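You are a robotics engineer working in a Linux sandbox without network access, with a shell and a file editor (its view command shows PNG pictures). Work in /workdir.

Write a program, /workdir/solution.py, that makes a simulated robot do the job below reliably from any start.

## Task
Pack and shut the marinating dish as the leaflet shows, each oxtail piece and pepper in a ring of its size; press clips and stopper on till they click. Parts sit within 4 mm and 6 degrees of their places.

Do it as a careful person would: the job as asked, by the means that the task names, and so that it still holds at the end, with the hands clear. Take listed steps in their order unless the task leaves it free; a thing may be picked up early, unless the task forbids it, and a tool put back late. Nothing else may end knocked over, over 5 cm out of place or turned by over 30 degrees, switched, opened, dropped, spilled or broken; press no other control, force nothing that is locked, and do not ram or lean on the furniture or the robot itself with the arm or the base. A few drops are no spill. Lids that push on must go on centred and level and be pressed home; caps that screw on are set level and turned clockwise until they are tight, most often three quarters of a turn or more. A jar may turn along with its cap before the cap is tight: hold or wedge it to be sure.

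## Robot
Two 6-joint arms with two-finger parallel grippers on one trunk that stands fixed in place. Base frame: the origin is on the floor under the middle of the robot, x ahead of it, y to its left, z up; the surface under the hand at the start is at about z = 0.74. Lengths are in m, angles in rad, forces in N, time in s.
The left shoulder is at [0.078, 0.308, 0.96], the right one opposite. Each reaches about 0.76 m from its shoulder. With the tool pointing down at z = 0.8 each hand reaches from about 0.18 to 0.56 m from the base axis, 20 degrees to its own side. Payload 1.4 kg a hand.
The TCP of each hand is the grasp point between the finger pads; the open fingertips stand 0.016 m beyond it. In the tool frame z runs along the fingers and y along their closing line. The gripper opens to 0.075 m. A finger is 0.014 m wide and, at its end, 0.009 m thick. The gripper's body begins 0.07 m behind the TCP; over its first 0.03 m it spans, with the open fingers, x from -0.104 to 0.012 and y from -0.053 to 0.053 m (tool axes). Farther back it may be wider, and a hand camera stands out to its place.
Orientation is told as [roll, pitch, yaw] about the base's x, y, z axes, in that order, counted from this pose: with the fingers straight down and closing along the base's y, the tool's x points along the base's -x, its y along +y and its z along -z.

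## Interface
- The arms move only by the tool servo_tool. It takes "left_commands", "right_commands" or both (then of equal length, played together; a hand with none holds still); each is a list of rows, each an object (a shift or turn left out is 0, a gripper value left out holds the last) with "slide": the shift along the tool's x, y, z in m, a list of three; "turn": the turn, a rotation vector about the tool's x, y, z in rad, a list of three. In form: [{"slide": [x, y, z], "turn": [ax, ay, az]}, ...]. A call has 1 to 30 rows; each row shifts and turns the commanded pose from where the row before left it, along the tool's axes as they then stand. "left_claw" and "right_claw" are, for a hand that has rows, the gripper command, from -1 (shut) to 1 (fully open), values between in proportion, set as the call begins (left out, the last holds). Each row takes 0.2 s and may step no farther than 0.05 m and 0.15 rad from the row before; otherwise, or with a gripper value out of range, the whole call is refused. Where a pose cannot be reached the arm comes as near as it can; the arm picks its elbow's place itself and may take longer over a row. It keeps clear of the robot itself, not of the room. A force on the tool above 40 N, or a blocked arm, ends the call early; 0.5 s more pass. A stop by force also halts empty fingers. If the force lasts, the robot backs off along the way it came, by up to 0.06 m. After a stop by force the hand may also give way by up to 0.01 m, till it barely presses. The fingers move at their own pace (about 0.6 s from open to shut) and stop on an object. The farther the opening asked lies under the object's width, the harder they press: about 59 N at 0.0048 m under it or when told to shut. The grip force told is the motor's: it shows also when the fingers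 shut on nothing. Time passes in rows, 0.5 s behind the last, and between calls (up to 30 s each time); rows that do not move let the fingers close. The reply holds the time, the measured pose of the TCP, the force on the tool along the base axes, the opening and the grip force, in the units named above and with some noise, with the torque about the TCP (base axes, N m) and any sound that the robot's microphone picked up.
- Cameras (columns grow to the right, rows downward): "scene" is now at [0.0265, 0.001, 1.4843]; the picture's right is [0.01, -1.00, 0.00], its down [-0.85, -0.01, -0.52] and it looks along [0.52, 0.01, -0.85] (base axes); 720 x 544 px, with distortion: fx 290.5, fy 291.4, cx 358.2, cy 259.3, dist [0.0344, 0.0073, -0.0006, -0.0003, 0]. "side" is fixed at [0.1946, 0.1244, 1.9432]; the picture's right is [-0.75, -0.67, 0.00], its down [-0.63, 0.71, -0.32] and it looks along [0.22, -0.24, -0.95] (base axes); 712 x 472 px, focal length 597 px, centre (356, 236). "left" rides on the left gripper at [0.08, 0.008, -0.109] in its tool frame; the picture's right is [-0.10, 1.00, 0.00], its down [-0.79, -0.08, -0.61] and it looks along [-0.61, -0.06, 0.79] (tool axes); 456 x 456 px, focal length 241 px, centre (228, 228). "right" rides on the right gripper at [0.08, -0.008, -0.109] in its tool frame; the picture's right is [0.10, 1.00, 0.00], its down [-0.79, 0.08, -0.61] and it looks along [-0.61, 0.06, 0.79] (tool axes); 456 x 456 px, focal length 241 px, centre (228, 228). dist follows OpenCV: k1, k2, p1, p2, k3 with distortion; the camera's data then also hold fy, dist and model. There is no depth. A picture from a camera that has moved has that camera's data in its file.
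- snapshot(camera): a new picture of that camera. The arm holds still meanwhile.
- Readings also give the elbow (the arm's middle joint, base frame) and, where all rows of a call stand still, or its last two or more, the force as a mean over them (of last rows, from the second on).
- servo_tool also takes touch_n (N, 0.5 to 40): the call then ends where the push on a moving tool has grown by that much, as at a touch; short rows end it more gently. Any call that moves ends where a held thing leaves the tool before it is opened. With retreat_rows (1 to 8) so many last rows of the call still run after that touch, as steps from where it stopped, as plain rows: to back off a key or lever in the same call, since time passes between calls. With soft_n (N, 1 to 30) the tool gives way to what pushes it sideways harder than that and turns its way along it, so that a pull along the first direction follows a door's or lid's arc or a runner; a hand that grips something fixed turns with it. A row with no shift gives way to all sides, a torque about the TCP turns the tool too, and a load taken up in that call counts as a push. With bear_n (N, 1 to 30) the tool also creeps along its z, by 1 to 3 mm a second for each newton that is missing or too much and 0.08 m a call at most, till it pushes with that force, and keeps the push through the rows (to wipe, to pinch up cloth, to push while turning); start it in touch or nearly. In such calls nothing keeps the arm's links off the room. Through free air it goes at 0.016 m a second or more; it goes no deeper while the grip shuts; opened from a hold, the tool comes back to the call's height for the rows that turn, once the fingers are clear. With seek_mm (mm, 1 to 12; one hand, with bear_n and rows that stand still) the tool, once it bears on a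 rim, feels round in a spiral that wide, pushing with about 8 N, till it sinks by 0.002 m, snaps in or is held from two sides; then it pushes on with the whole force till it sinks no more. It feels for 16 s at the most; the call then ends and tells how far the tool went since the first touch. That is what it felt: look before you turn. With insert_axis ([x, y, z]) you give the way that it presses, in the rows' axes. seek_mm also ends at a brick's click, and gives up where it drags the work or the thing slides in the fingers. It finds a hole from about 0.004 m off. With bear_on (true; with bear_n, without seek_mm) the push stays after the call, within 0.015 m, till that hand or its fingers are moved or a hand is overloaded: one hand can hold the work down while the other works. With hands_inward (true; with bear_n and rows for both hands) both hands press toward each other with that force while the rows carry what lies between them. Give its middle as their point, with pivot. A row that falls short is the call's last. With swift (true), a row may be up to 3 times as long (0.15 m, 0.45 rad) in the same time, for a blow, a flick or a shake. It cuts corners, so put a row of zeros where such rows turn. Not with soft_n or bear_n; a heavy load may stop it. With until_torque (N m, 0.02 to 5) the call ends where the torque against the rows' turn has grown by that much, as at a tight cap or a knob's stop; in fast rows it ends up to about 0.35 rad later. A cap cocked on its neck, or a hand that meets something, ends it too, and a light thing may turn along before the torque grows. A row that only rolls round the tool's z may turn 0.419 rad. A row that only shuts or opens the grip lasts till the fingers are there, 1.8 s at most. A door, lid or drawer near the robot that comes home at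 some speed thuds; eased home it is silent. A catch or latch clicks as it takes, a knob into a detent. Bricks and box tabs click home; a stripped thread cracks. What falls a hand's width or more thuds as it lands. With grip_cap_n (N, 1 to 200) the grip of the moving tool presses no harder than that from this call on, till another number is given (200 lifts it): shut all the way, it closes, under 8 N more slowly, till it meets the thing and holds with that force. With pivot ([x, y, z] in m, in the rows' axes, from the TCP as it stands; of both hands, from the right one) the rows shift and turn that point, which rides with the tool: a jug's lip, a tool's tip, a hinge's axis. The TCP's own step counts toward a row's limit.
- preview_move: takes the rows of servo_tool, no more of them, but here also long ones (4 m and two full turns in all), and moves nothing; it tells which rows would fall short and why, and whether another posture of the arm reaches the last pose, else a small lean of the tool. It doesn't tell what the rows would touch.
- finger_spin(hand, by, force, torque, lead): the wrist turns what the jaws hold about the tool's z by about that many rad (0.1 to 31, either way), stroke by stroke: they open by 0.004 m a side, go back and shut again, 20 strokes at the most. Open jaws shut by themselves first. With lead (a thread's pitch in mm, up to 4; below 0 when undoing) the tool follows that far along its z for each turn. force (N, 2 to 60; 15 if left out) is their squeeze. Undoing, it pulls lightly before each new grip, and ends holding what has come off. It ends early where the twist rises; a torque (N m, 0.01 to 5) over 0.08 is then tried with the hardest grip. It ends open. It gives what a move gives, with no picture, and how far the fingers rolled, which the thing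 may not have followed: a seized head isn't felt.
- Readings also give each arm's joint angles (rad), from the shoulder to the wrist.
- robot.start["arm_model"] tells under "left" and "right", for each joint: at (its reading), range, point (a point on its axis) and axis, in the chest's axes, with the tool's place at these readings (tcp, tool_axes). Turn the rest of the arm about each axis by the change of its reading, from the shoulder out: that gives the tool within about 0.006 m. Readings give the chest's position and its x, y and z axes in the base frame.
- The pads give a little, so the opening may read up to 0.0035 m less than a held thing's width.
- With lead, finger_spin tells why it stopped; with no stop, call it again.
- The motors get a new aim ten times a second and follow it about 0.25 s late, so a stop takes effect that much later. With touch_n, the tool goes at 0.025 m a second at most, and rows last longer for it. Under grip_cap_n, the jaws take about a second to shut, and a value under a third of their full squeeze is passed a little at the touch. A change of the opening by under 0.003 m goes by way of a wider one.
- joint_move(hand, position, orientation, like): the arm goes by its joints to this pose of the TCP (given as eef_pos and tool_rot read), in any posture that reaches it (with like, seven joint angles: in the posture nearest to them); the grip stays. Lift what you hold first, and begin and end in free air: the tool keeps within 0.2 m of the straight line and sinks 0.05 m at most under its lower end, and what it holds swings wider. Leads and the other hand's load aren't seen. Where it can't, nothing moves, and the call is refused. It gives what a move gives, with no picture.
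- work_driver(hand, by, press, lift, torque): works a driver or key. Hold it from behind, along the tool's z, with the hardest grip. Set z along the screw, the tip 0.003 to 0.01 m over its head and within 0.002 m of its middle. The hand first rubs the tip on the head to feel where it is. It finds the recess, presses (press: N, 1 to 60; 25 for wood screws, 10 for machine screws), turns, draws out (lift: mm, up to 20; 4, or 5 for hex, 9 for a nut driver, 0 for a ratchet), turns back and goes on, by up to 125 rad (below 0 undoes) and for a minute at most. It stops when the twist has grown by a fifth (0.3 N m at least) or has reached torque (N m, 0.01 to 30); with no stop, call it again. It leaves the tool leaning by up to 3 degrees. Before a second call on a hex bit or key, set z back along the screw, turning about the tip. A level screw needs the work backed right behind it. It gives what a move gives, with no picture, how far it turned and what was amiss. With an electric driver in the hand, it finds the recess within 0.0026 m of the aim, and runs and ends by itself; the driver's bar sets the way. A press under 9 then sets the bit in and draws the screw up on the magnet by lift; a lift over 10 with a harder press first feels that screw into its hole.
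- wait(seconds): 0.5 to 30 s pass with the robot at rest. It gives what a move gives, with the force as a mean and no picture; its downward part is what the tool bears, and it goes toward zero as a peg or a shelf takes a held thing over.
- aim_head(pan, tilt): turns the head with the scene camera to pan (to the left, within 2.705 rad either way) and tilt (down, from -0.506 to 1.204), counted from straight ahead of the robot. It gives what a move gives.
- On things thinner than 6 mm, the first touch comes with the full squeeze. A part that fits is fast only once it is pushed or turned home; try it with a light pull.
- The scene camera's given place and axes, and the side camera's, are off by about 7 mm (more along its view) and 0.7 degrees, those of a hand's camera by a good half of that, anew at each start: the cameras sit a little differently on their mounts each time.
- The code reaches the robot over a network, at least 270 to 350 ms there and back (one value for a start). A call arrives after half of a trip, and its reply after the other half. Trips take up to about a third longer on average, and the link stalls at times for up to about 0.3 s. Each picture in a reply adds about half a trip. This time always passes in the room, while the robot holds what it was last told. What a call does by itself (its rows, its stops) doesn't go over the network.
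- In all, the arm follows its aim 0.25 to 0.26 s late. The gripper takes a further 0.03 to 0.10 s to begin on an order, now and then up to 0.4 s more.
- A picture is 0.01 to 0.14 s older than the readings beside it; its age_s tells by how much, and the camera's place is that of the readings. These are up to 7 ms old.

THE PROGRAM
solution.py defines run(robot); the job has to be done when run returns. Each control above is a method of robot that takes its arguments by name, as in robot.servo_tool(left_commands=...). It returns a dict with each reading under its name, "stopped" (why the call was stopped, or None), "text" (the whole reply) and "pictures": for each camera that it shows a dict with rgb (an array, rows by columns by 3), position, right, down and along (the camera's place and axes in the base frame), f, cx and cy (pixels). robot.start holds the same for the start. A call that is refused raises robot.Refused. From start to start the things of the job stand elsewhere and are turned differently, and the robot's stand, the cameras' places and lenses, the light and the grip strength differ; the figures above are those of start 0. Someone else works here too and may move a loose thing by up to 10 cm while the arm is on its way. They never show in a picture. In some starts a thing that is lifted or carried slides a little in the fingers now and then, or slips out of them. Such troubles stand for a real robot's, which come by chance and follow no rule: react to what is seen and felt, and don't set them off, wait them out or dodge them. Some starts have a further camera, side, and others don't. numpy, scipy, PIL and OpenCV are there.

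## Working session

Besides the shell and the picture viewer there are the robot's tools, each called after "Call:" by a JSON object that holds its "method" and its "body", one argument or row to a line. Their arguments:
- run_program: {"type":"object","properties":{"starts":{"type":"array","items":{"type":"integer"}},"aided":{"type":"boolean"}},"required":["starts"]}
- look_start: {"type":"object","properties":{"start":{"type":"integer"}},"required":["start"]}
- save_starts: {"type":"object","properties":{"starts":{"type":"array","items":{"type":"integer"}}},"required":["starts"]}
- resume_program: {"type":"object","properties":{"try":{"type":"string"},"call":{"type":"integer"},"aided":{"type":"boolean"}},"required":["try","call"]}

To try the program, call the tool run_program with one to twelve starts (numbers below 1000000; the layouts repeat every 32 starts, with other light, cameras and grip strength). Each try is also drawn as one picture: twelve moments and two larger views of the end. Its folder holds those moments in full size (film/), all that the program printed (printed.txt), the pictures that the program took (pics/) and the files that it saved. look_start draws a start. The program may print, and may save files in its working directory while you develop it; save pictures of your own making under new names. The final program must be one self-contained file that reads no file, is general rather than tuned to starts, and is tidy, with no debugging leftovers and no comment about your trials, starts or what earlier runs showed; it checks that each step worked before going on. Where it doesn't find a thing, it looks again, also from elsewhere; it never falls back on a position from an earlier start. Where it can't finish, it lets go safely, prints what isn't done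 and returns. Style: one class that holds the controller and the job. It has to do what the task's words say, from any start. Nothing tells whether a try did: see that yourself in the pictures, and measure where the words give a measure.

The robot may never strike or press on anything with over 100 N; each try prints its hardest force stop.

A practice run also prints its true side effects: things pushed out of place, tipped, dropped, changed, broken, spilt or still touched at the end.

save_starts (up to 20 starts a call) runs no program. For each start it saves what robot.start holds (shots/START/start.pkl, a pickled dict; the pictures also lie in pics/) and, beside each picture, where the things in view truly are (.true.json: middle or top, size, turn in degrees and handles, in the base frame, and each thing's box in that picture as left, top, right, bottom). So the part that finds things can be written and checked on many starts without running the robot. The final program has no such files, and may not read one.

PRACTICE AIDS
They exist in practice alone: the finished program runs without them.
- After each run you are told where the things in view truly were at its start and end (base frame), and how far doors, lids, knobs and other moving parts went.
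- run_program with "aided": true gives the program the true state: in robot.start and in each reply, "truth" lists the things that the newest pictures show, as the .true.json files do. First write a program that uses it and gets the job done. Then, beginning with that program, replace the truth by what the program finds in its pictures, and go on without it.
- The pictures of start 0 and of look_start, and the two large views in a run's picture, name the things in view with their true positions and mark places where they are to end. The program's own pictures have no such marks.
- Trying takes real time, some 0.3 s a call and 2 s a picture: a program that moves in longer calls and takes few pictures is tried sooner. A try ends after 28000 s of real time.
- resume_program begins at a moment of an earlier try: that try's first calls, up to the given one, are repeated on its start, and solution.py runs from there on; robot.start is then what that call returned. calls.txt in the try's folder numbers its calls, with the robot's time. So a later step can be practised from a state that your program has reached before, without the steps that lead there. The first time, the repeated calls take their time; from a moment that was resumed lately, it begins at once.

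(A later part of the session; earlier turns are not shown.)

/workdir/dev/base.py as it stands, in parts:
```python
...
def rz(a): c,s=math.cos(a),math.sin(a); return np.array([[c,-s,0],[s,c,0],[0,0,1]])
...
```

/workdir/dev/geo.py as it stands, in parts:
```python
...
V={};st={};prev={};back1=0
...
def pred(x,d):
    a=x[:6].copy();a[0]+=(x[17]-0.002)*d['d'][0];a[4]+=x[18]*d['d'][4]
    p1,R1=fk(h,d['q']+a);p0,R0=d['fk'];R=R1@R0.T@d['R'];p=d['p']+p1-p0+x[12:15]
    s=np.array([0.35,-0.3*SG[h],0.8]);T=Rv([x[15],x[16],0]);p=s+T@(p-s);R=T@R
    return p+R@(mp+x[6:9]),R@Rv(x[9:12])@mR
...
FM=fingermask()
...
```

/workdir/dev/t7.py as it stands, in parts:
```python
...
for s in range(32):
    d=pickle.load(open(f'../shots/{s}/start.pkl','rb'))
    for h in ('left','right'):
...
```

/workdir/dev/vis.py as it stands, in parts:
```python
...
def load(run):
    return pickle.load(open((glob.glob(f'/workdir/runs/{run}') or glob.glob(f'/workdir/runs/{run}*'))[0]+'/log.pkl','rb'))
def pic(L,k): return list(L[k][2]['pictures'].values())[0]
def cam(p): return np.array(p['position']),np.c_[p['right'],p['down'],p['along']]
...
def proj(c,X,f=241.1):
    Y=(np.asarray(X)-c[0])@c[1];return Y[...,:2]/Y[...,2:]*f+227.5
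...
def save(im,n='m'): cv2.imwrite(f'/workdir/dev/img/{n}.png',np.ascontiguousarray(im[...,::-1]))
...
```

View /workdir/dev/img/m.png

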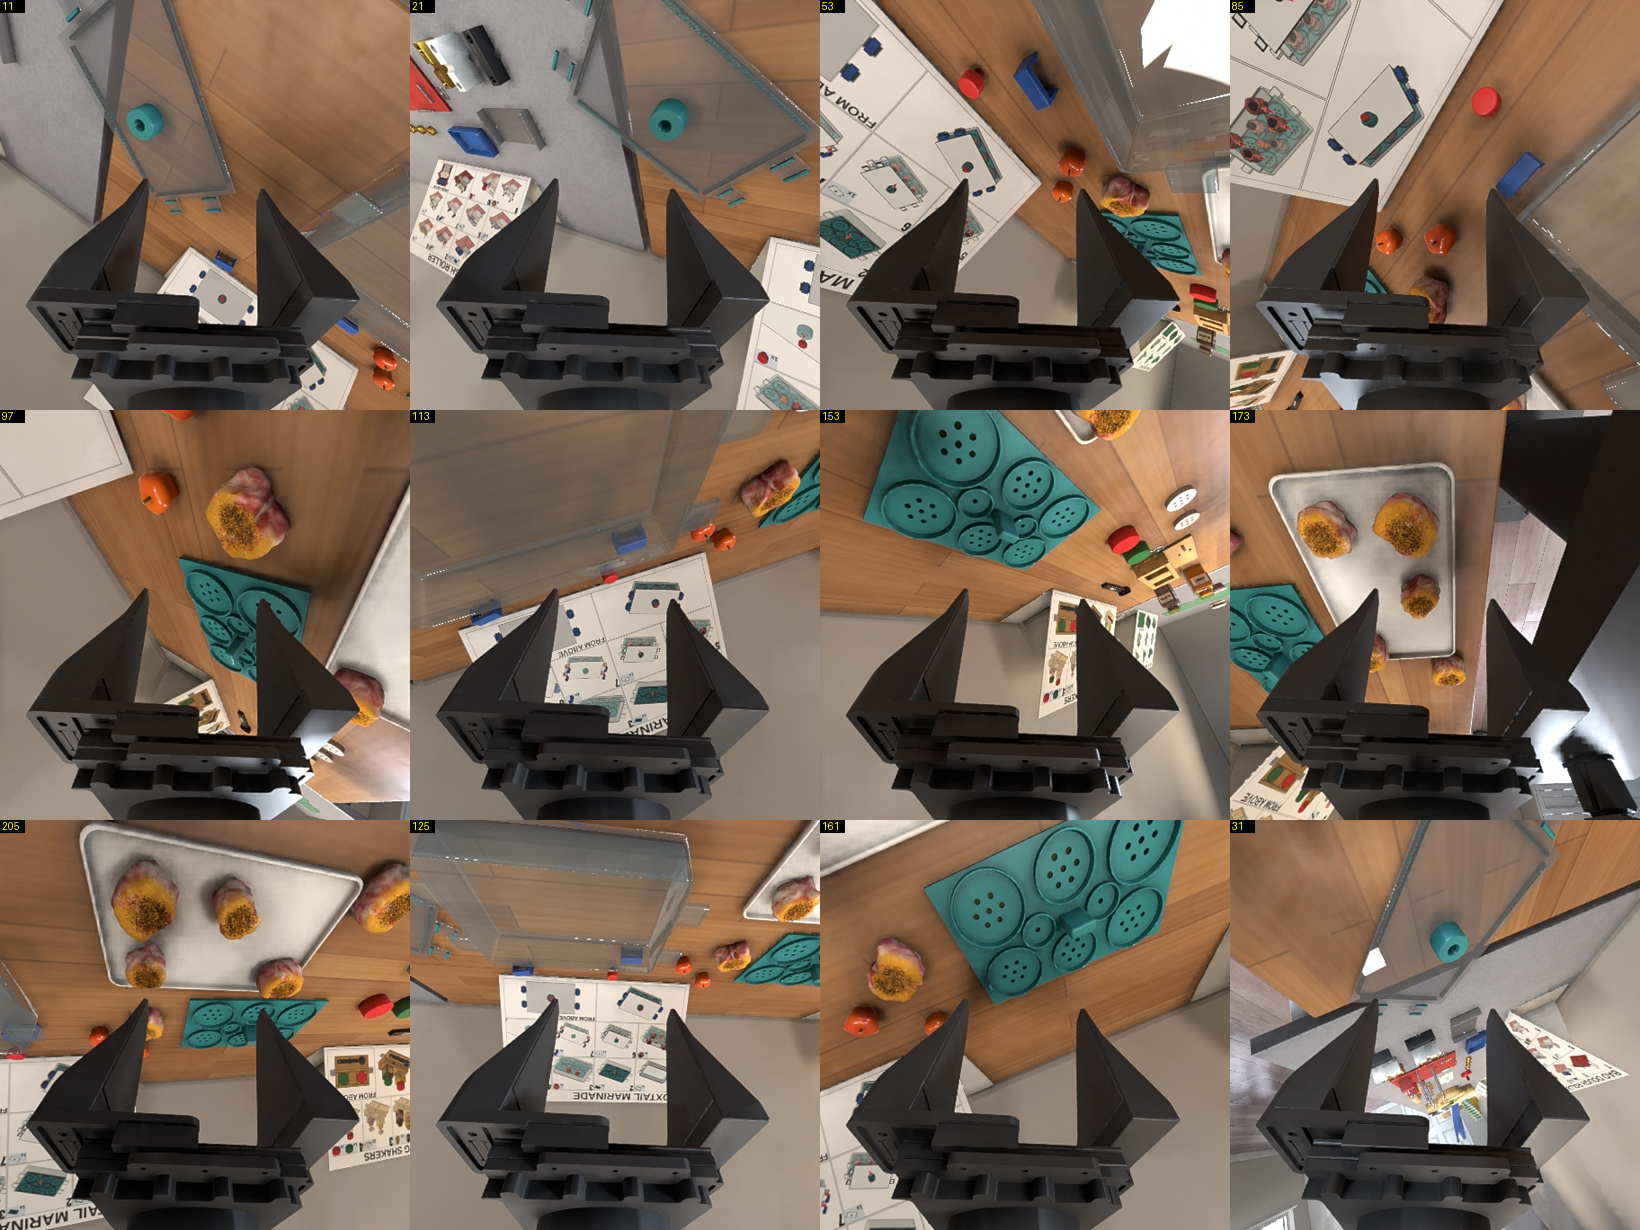

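```bash
cd /workdir/dev; python -c "
from vis import *
L=load('009');p=pic(L,3);print({k:v for k,v in p.items() if k!='rgb'})
save(cv2.resize(p['rgb'],None,fx=2,fy=2,interpolation=cv2.INTER_CUBIC))
print(L[2][2]['text']); print(L[2][2].keys())
"
```

```text
{'position': array([ 0.0177, -0.0166,  1.478 ]), 'right': array([-0.2508, -0.968 ,  0.    ]), 'down': array([-0.8682,  0.2249, -0.4424]), 'along': array([ 0.4282, -0.1109, -0.8968]), 'f': 340.4, 'cx': 358.2, 'cy': 259.3, 'fy': 341.4, 'dist': array([ 0.0344,  0.0073, -0.0006, -0.0003,  0.    ]), 'model': 'radial', 'age_s': 0.085}
time_s: 5.8
left_eef_pos: [0.196, 0.5007, 0.9687]
left_tool_rot: [0.007, 0.009, 0.0]
left_contact_force: [-0.7, -0.6, -0.5]
left_torque: [0.03, 0.03, 0.02]
left_finger_gap: 0.075
left_finger_force: 0.0
left_joint angles: [-0.833, -0.009, 0.0, 1.88, 1.271, 1.583, -0.833]
left_elbow: [0.0718, 0.3138, 1.2248]
right_eef_pos: [0.1975, -0.4986, 0.9699]
right_tool_rot: [-0.002, 0.003, -0.005]
right_contact_force: [-0.6, 1.6, -0.6]
right_torque: [0.03, 0.03, -0.01]
right_finger_gap: 0.0751
right_finger_force: 0.0
right_joint angles: [-0.829, -0.007, 0.0, 1.874, 1.278, 1.574, -0.824]
right_elbow: [0.0701, -0.3124, 1.2259]
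right joints allow a turn about the tool's z of: [3.142, -1.222]
chest position: [0.0001, 0.0002, 0.96]
chest axes: [[1.0, 0.0, 0.0], [0.0, 1.0, 0.0], [0.0, 0.0, 1.0]]
head pan, tilt: [-0.253, 1.112]
dict_keys(['stopped', 'text', 'time_s', 'left_eef_pos', 'left_tool_rot', 'left_contact_force', 'left_torque', 'left_finger_gap', 'left_finger_force', 'left_joint angles', 'left_elbow', 'right_eef_pos', 'right_tool_rot', 'right_contact_force', 'right_torque', 'right_finger_gap', 'right_finger_force', 'right_joint angles', 'right_elbow', "right joints allow a turn about the tool's z of", 'chest position', 'chest axes', 'head pan, tilt', 'truth', 'pictures'])
```

View /workdir/dev/img/m.png

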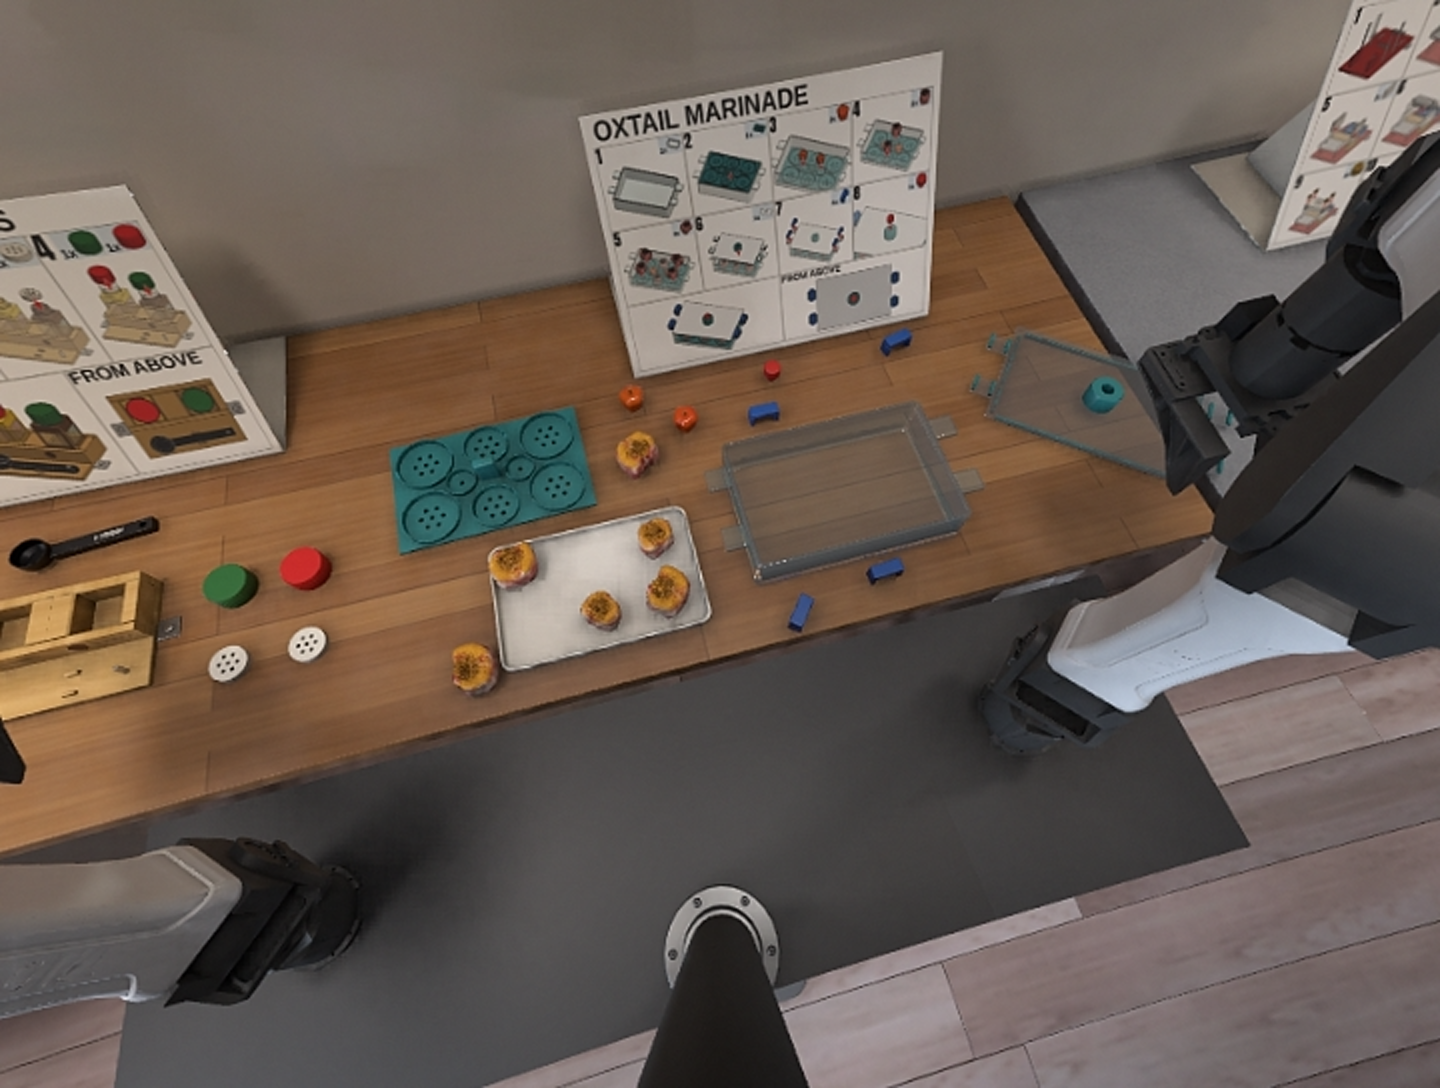

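```bash
cd /workdir/dev; cat > t8.py <<'E'
from vis import *
L=load('009');p=pic(L,3)
K=np.array([[p['f'],0,p['cx']],[0,p['fy'],p['cy']],[0,0,1]]);c=cam(p)
def rays(uv): 
    n=cv2.undistortPoints(np.array(uv,float).reshape(-1,1,2),K,p['dist'])[:,0];return np.c_[n,np.ones(len(n))]@c[1].T
for uv in ([(581,117),(941,52),(928,315),(635,376)],):
    d=rays(np.array(uv)/2);B=c[0]+d[2:]*((0.743-c[0][2])/d[2:,2:]);print(B)
    e=(B[0]-B[1]);e/=np.linalg.norm(e)
    for k,b in ((0,B[1]),(1,B[0])):
        t=((b-c[0])@e)/(d[k]@e);print(c[0]+d[k]*t)
for uv in [(1020,195),(1216,530),(210,790),(690,678),(700,275)]:
    d=rays(np.array([uv])/2);print(uv,c[0]+d*((0.74-c[0][2])/d[:,2:]))
E
python t8.py
cat > top.py <<'E'
from vis import *
import json
ims=[]
for s in range(32):
    p=pickle.load(open(f'../shots/{s}/start.pkl','rb'))['pictures']['scene'];c=cam(p)
    K=np.array([[p['f'],0,p['cx']],[0,p['fy'],p['cy']],[0,0,1]])
    x,y=np.meshgrid(np.arange(0.9,0.05,-0.004),np.arange(0.75,-0.85,-0.004),indexing='ij')
    X=(np.dstack([x,y,np.full_like(x,0.74)])-c[0])@c[1]
    uv=cv2.projectPoints(X.reshape(-1,3),np.zeros(3),np.zeros(3),K,p['dist'])[0].reshape(x.shape+(2,)).astype(np.float32)
    im=cv2.remap(p['rgb'],uv[...,0],uv[...,1],cv2.INTER_LINEAR);cv2.putText(im,str(s),(2,14),0,0.5,(255,255,0));ims.append(im)
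save(np.vstack([np.hstack(ims[i:i+4]) for i in range(0,32,4)]))
E
python top.py
```

```text
[[ 0.6011 -0.4738  0.743 ]
 [ 0.6014 -0.0552  0.743 ]]
[ 0.7542 -0.0554  0.9969]
[ 0.7568 -0.474   0.999 ]
(1020, 195) [[ 0.7904 -0.7017  0.74  ]]
(1216, 530) [[ 0.208 -0.673  0.74 ]]
(210, 790) [[0.2065 0.4514 0.74  ]]
(690, 678) [[ 0.1915 -0.0321  0.74  ]]
(700, 275) [[ 0.7583 -0.1838  0.74  ]]
```

View /workdir/dev/img/m.png

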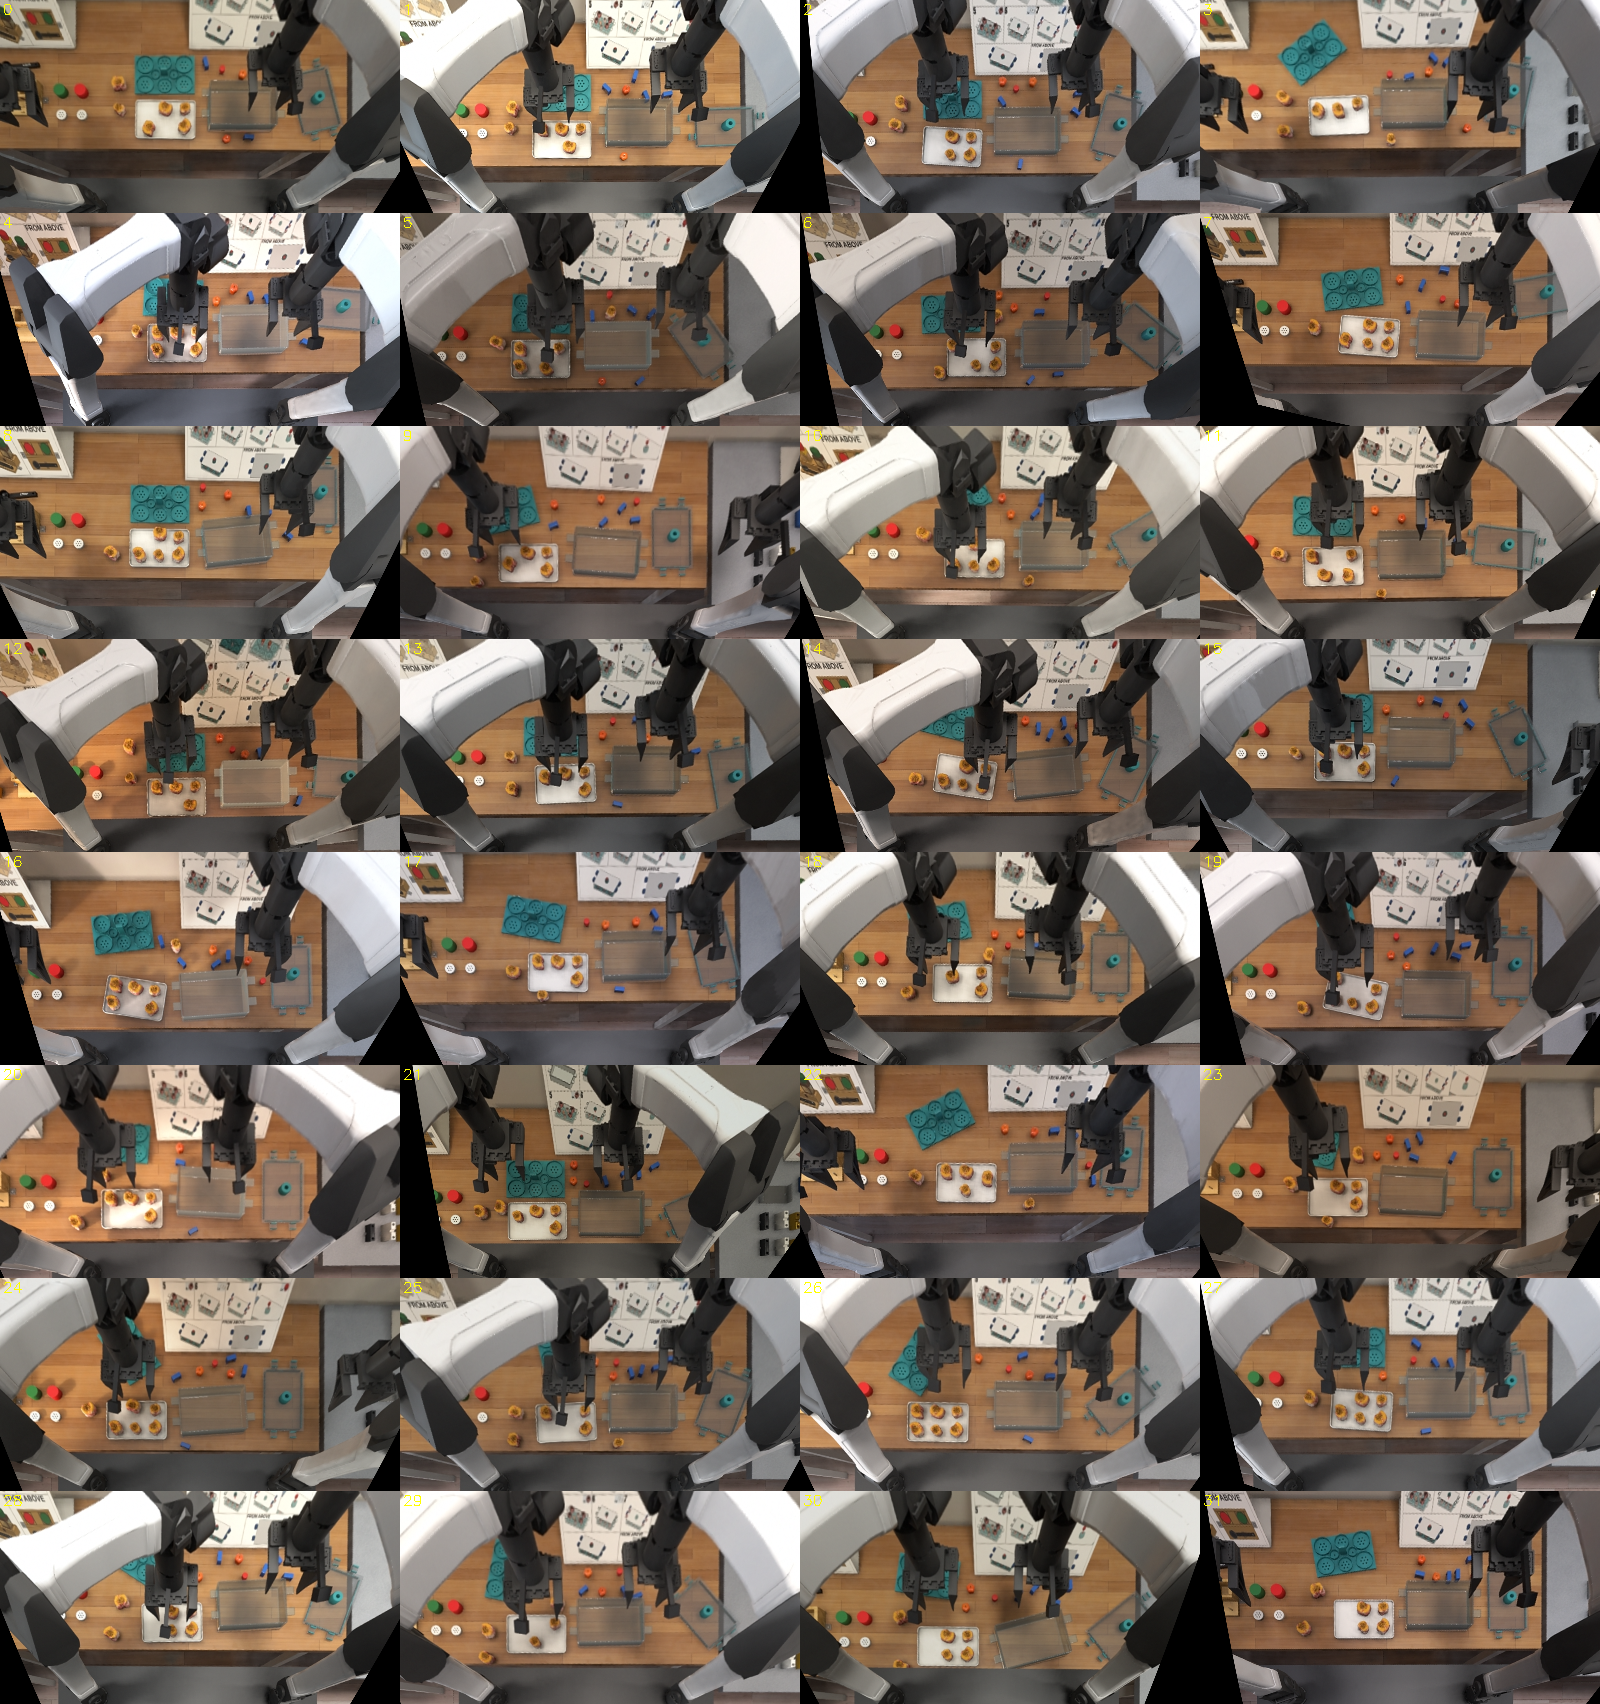

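```bash
mkdir -p /workdir/dev/src; cd /workdir/dev; cat > carve.py <<'E'
from vis import *
import geo
x,A=pickle.load(open('geo2.pkl','rb'))
L=load('009')
for k in (171,173,175,201,203,205,233):
    print(k,L[k][1].get('what'),[(t['name'][:5],t['centre'],t['yaw']) for t in L[k][2]['truth'] if 'oxt' in t['name']])
E
python carve.py; sed -n 1,60p geo.py
```

```text
171 large curried oxtail piece [('large', [0.362, 0.137, 0.761], 27.0), ('large', [0.256, 0.194, 0.757], 107.0), ('large', [0.286, -0.025, 0.761], 64.0), ('large', [0.475, -0.028, 0.757], -128.0), ('small', [0.282, 0.051, 0.761], -70.0), ('small', [0.354, -0.026, 0.761], -3.0)]
173 large curried oxtail piece [('large', [0.362, 0.137, 0.761], 27.0), ('large', [0.256, 0.194, 0.757], 107.0), ('large', [0.286, -0.025, 0.761], 64.0), ('large', [0.475, -0.028, 0.757], -128.0), ('small', [0.282, 0.051, 0.761], -70.0), ('small', [0.354, -0.026, 0.761], -3.0)]
175 large curried oxtail piece [('large', [0.362, 0.137, 0.761], 27.0), ('large', [0.256, 0.194, 0.757], 107.0), ('large', [0.286, -0.025, 0.761], 64.0), ('large', [0.475, -0.028, 0.757], -128.0), ('small', [0.282, 0.051, 0.761], -70.0), ('small', [0.354, -0.026, 0.761], -3.0)]
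201 large curried oxtail piece [('large', [0.362, 0.137, 0.761], 27.0), ('large', [0.256, 0.194, 0.757], 107.0), ('large', [0.286, -0.025, 0.761], 64.0), ('large', [0.475, -0.028, 0.757], -128.0), ('small', [0.282, 0.051, 0.761], -70.0), ('small', [0.354, -0.026, 0.761], -3.0)]
203 small curried oxtail piece [('large', [0.362, 0.137, 0.761], 27.0), ('large', [0.256, 0.194, 0.757], 107.0), ('large', [0.286, -0.025, 0.761], 64.0), ('large', [0.475, -0.028, 0.757], -128.0), ('small', [0.282, 0.051, 0.761], -70.0), ('small', [0.354, -0.026, 0.761], -3.0)]
205 small curried oxtail piece [('large', [0.362, 0.137, 0.761], 27.0), ('large', [0.256, 0.194, 0.757], 107.0), ('large', [0.286, -0.025, 0.761], 64.0), ('large', [0.475, -0.028, 0.757], -128.0), ('small', [0.282, 0.051, 0.761], -70.0), ('small', [0.354, -0.026, 0.761], -3.0)]
233 small curried oxtail piece [('large', [0.362, 0.137, 0.761], 27.0), ('large', [0.256, 0.194, 0.757], 107.0), ('large', [0.286, -0.025, 0.761], 64.0), ('large', [0.475, -0.028, 0.757], -128.0), ('small', [0.282, 0.051, 0.761], -70.0), ('small', [0.354, -0.026, 0.761], -3.0)]
from vis import *
L=load('009');h='right'
V={};st={};prev={};back1=0
for k,(n,kw,r) in enumerate(L):
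    if n in('servo_tool','start'):
        prev=dict(st);st.update(r)
    if n=='snapshot' and kw.get('what'):
        q=q6(h,st[h+'_joint angles']);V[k]=dict(k=k,what=kw['what'],rgb=pic(L,k)['rgb'],given=cam(pic(L,k)),q=q,d=np.tanh((q-q6(h,prev[h+'_joint angles']))/0.003),truth=r['truth'])
mp=np.mean([fk(h,d['q'])[1].T@(d['given'][0]-fk(h,d['q'])[0]) for d in V.values()],0);mR=orth(np.mean([fk(h,d['q'])[1].T@d['given'][1] for d in V.values()],0))
for d in V.values():
    d['R']=orth(d['given'][1])@mR.T;d['p']=d['given'][0]-d['R']@mp;d['fk']=fk(h,d['q'])
SIG=np.r_[0.01,0.02,0.02,0.06,0.05,0.05,[0.006]*3,[0.007]*3,[0.015]*3,0.02,0.02,0.002,0.002]
def pred(x,d):
    a=x[:6].copy();a[0]+=(x[17]-0.002)*d['d'][0];a[4]+=x[18]*d['d'][4]
    p1,R1=fk(h,d['q']+a);p0,R0=d['fk'];R=R1@R0.T@d['R'];p=d['p']+p1-p0+x[12:15]
    s=np.array([0.35,-0.3*SG[h],0.8]);T=Rv([x[15],x[16],0]);p=s+T@(p-s);R=T@R
    return p+R@(mp+x[6:9]),R@Rv(x[9:12])@mR
def place(S,pose): return [s@rz(pose[2]).T+[pose[0],pose[1],0.74] for s in S]
FM=fingermask()
def fit(groups,x,sched,freecal=True,show=True):
    # groups: dict(model,g,sig,pose,views,kind,min)
    for reach in sched:
        obs=[]
        for G in groups:
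            S=place(G['model'](G['g']),G['pose']);O=[]
            for k in G['views']:
                d=V[k];c=pred(x,d);C=contour(S,c,3,FM,G.get('only'))
                if C is None or not len(C[0]): continue
                if G['kind'] not in d: d[G['kind']]=feat(d['rgb'],G['kind'])
                t,okk,_=edges(d[G['kind']],C[3],C[4],reach,G['min'])
                if okk.sum()>5: O.append((d,C[0][okk],C[1][okk],C[2][okk,None],(C[3]+C[4]*t[:,None])[okk],C[4][okk]))
            obs.append(O)
        def unpack(z):
            o=len(x) if freecal else 0;P=[]
            for G in groups: n=len(G['g']);P.append((z[o:o+3],z[o+3:o+3+n]));o+=3+n
            return (z[:len(x)] if freecal else x),P
        def res(z):
            xx,P=unpack(z);r=[xx/SIG]
            for G,O,(pose,g) in zip(groups,obs,P):
                W=np.vstack(place(G['model'](g),pose));r.append((g-G['g0'])/G['sig']);r.append((pose-G['pose0'])/[0.003,0.003,0.02]*G.get('pin',0.1))
                for d,a,b,w,uv,n in O: r.append(((proj(pred(xx,d),W[a]*(1-w)+W[b]*w)-uv)*n).sum(1))
            for d in HOLES: r.append((proj(pred(xx,d),d['X'])-d['uv']).ravel())
            return np.concatenate(r)
        z=np.concatenate(([x] if freecal else [])+[np.r_[G['pose'],G['g']] for G in groups])
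        r=least_squares(res,z,loss='cauchy',f_scale=max(reach/4,0.6),x_scale=0.001,max_nfev=8);x,P=unpack(r.x)
        for G,(pose,g) in zip(groups,P): G['pose'],G['g']=pose,g
    if show:
        print('med',np.median(abs(r.fun)).round(2),len(r.fun),np.degrees(x[:6]).round(1),(x[6:9]*1000).round(1),(x[12:15]*1000).round(1),np.degrees(x[15:]).round(2))
        for G in groups: print(G['name'],G['pose'][:2].round(4),np.degrees(G['pose'][2]).round(1),(G['g']*1000).round(1))
    return x
def grp(name,model,g,pose,views,kind,mn,sig=0.003,**kw):
    g=np.array(g,float)/1000;pose=np.r_[pose[:2],np.radians(pose[2])]
    return dict(name=name,model=model,g=g.copy(),g0=g,sig=sig,pose=pose.copy(),pose0=pose,views=views,kind=kind,min=mn,**kw)
def ks(w): return [k for k in V if V[k]['what']==w]
def hull_lines(S,c): return [s[cv2.convexHull(proj(c,s).astype(np.float32),returnPoints=False)[:,0]][np.r_[0:len(cv2.convexHull(proj(c,s).astype(np.float32),returnPoints=False)),0]] for s in S if ((s-c[0])@c[1])[:,2].min()>0.02]
HOLES=[]
for k in ks('rack'):
    X=rack_holes()@rz(np.radians(92)).T+[0.497,0.153,0.746];s=solve_cam(pic(L,k),X)
    if s and len(s[2])>12 and s[5]<0.4: V[k]['X']=X[s[3]];V[k]['uv']=s[4][s[2],:2];HOLES.append(V[k])
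def lid(g):
```

```bash
cd /workdir/dev; cat > carve.py <<'E'
from vis import *
from geo import V,pred,L,FM
x,A=pickle.load(open('geo2.pkl','rb'))
ox=[t for t in L[171][2]['truth'] if 'oxt' in t['name']]
rows=[]
for t in ox:
    c0=np.array(t['centre']);R=rz(np.radians(t['yaw']));cand=[]
    for k,d in V.items():
        c=pred(x,d);u=proj(c,c0);v=c[0]-c0;dist=np.linalg.norm(v)
        if ((c0-c[0])@c[1])[2]>0 and dist<0.26 and 45<u[0]<410 and 40<u[1]<170: cand.append((-v[2]/dist,k,c))
    cand.sort(key=lambda a:a[0]);ims=[]
    for e,k,c in cand[:8]:
        g=np.mgrid[-0.045:0.045:180j,-0.045:0.045:180j];P=np.dstack([g[1],-g[0],np.full_like(g[0],0.012)])@R.T+c0
        uv=proj(c,P).astype(np.float32);im=cv2.remap(V[k]['rgb'],uv[...,0],uv[...,1],cv2.INTER_CUBIC)
        a,b=np.array(t['size'][:2])*1000
        cv2.rectangle(im,(int(90-a),int(90-b)),(int(90+a),int(90+b)),(0,255,0));cv2.putText(im,f'{k} {np.degrees(np.arccos(-e)):.0f}',(2,12),0,0.4,(0,255,255));ims.append(im)
    rows.append(np.hstack(ims+[np.zeros((180,180,3),np.uint8)]*(8-len(ims))))
save(np.vstack(rows))
E
python carve.py
```

```text
(no output)
```

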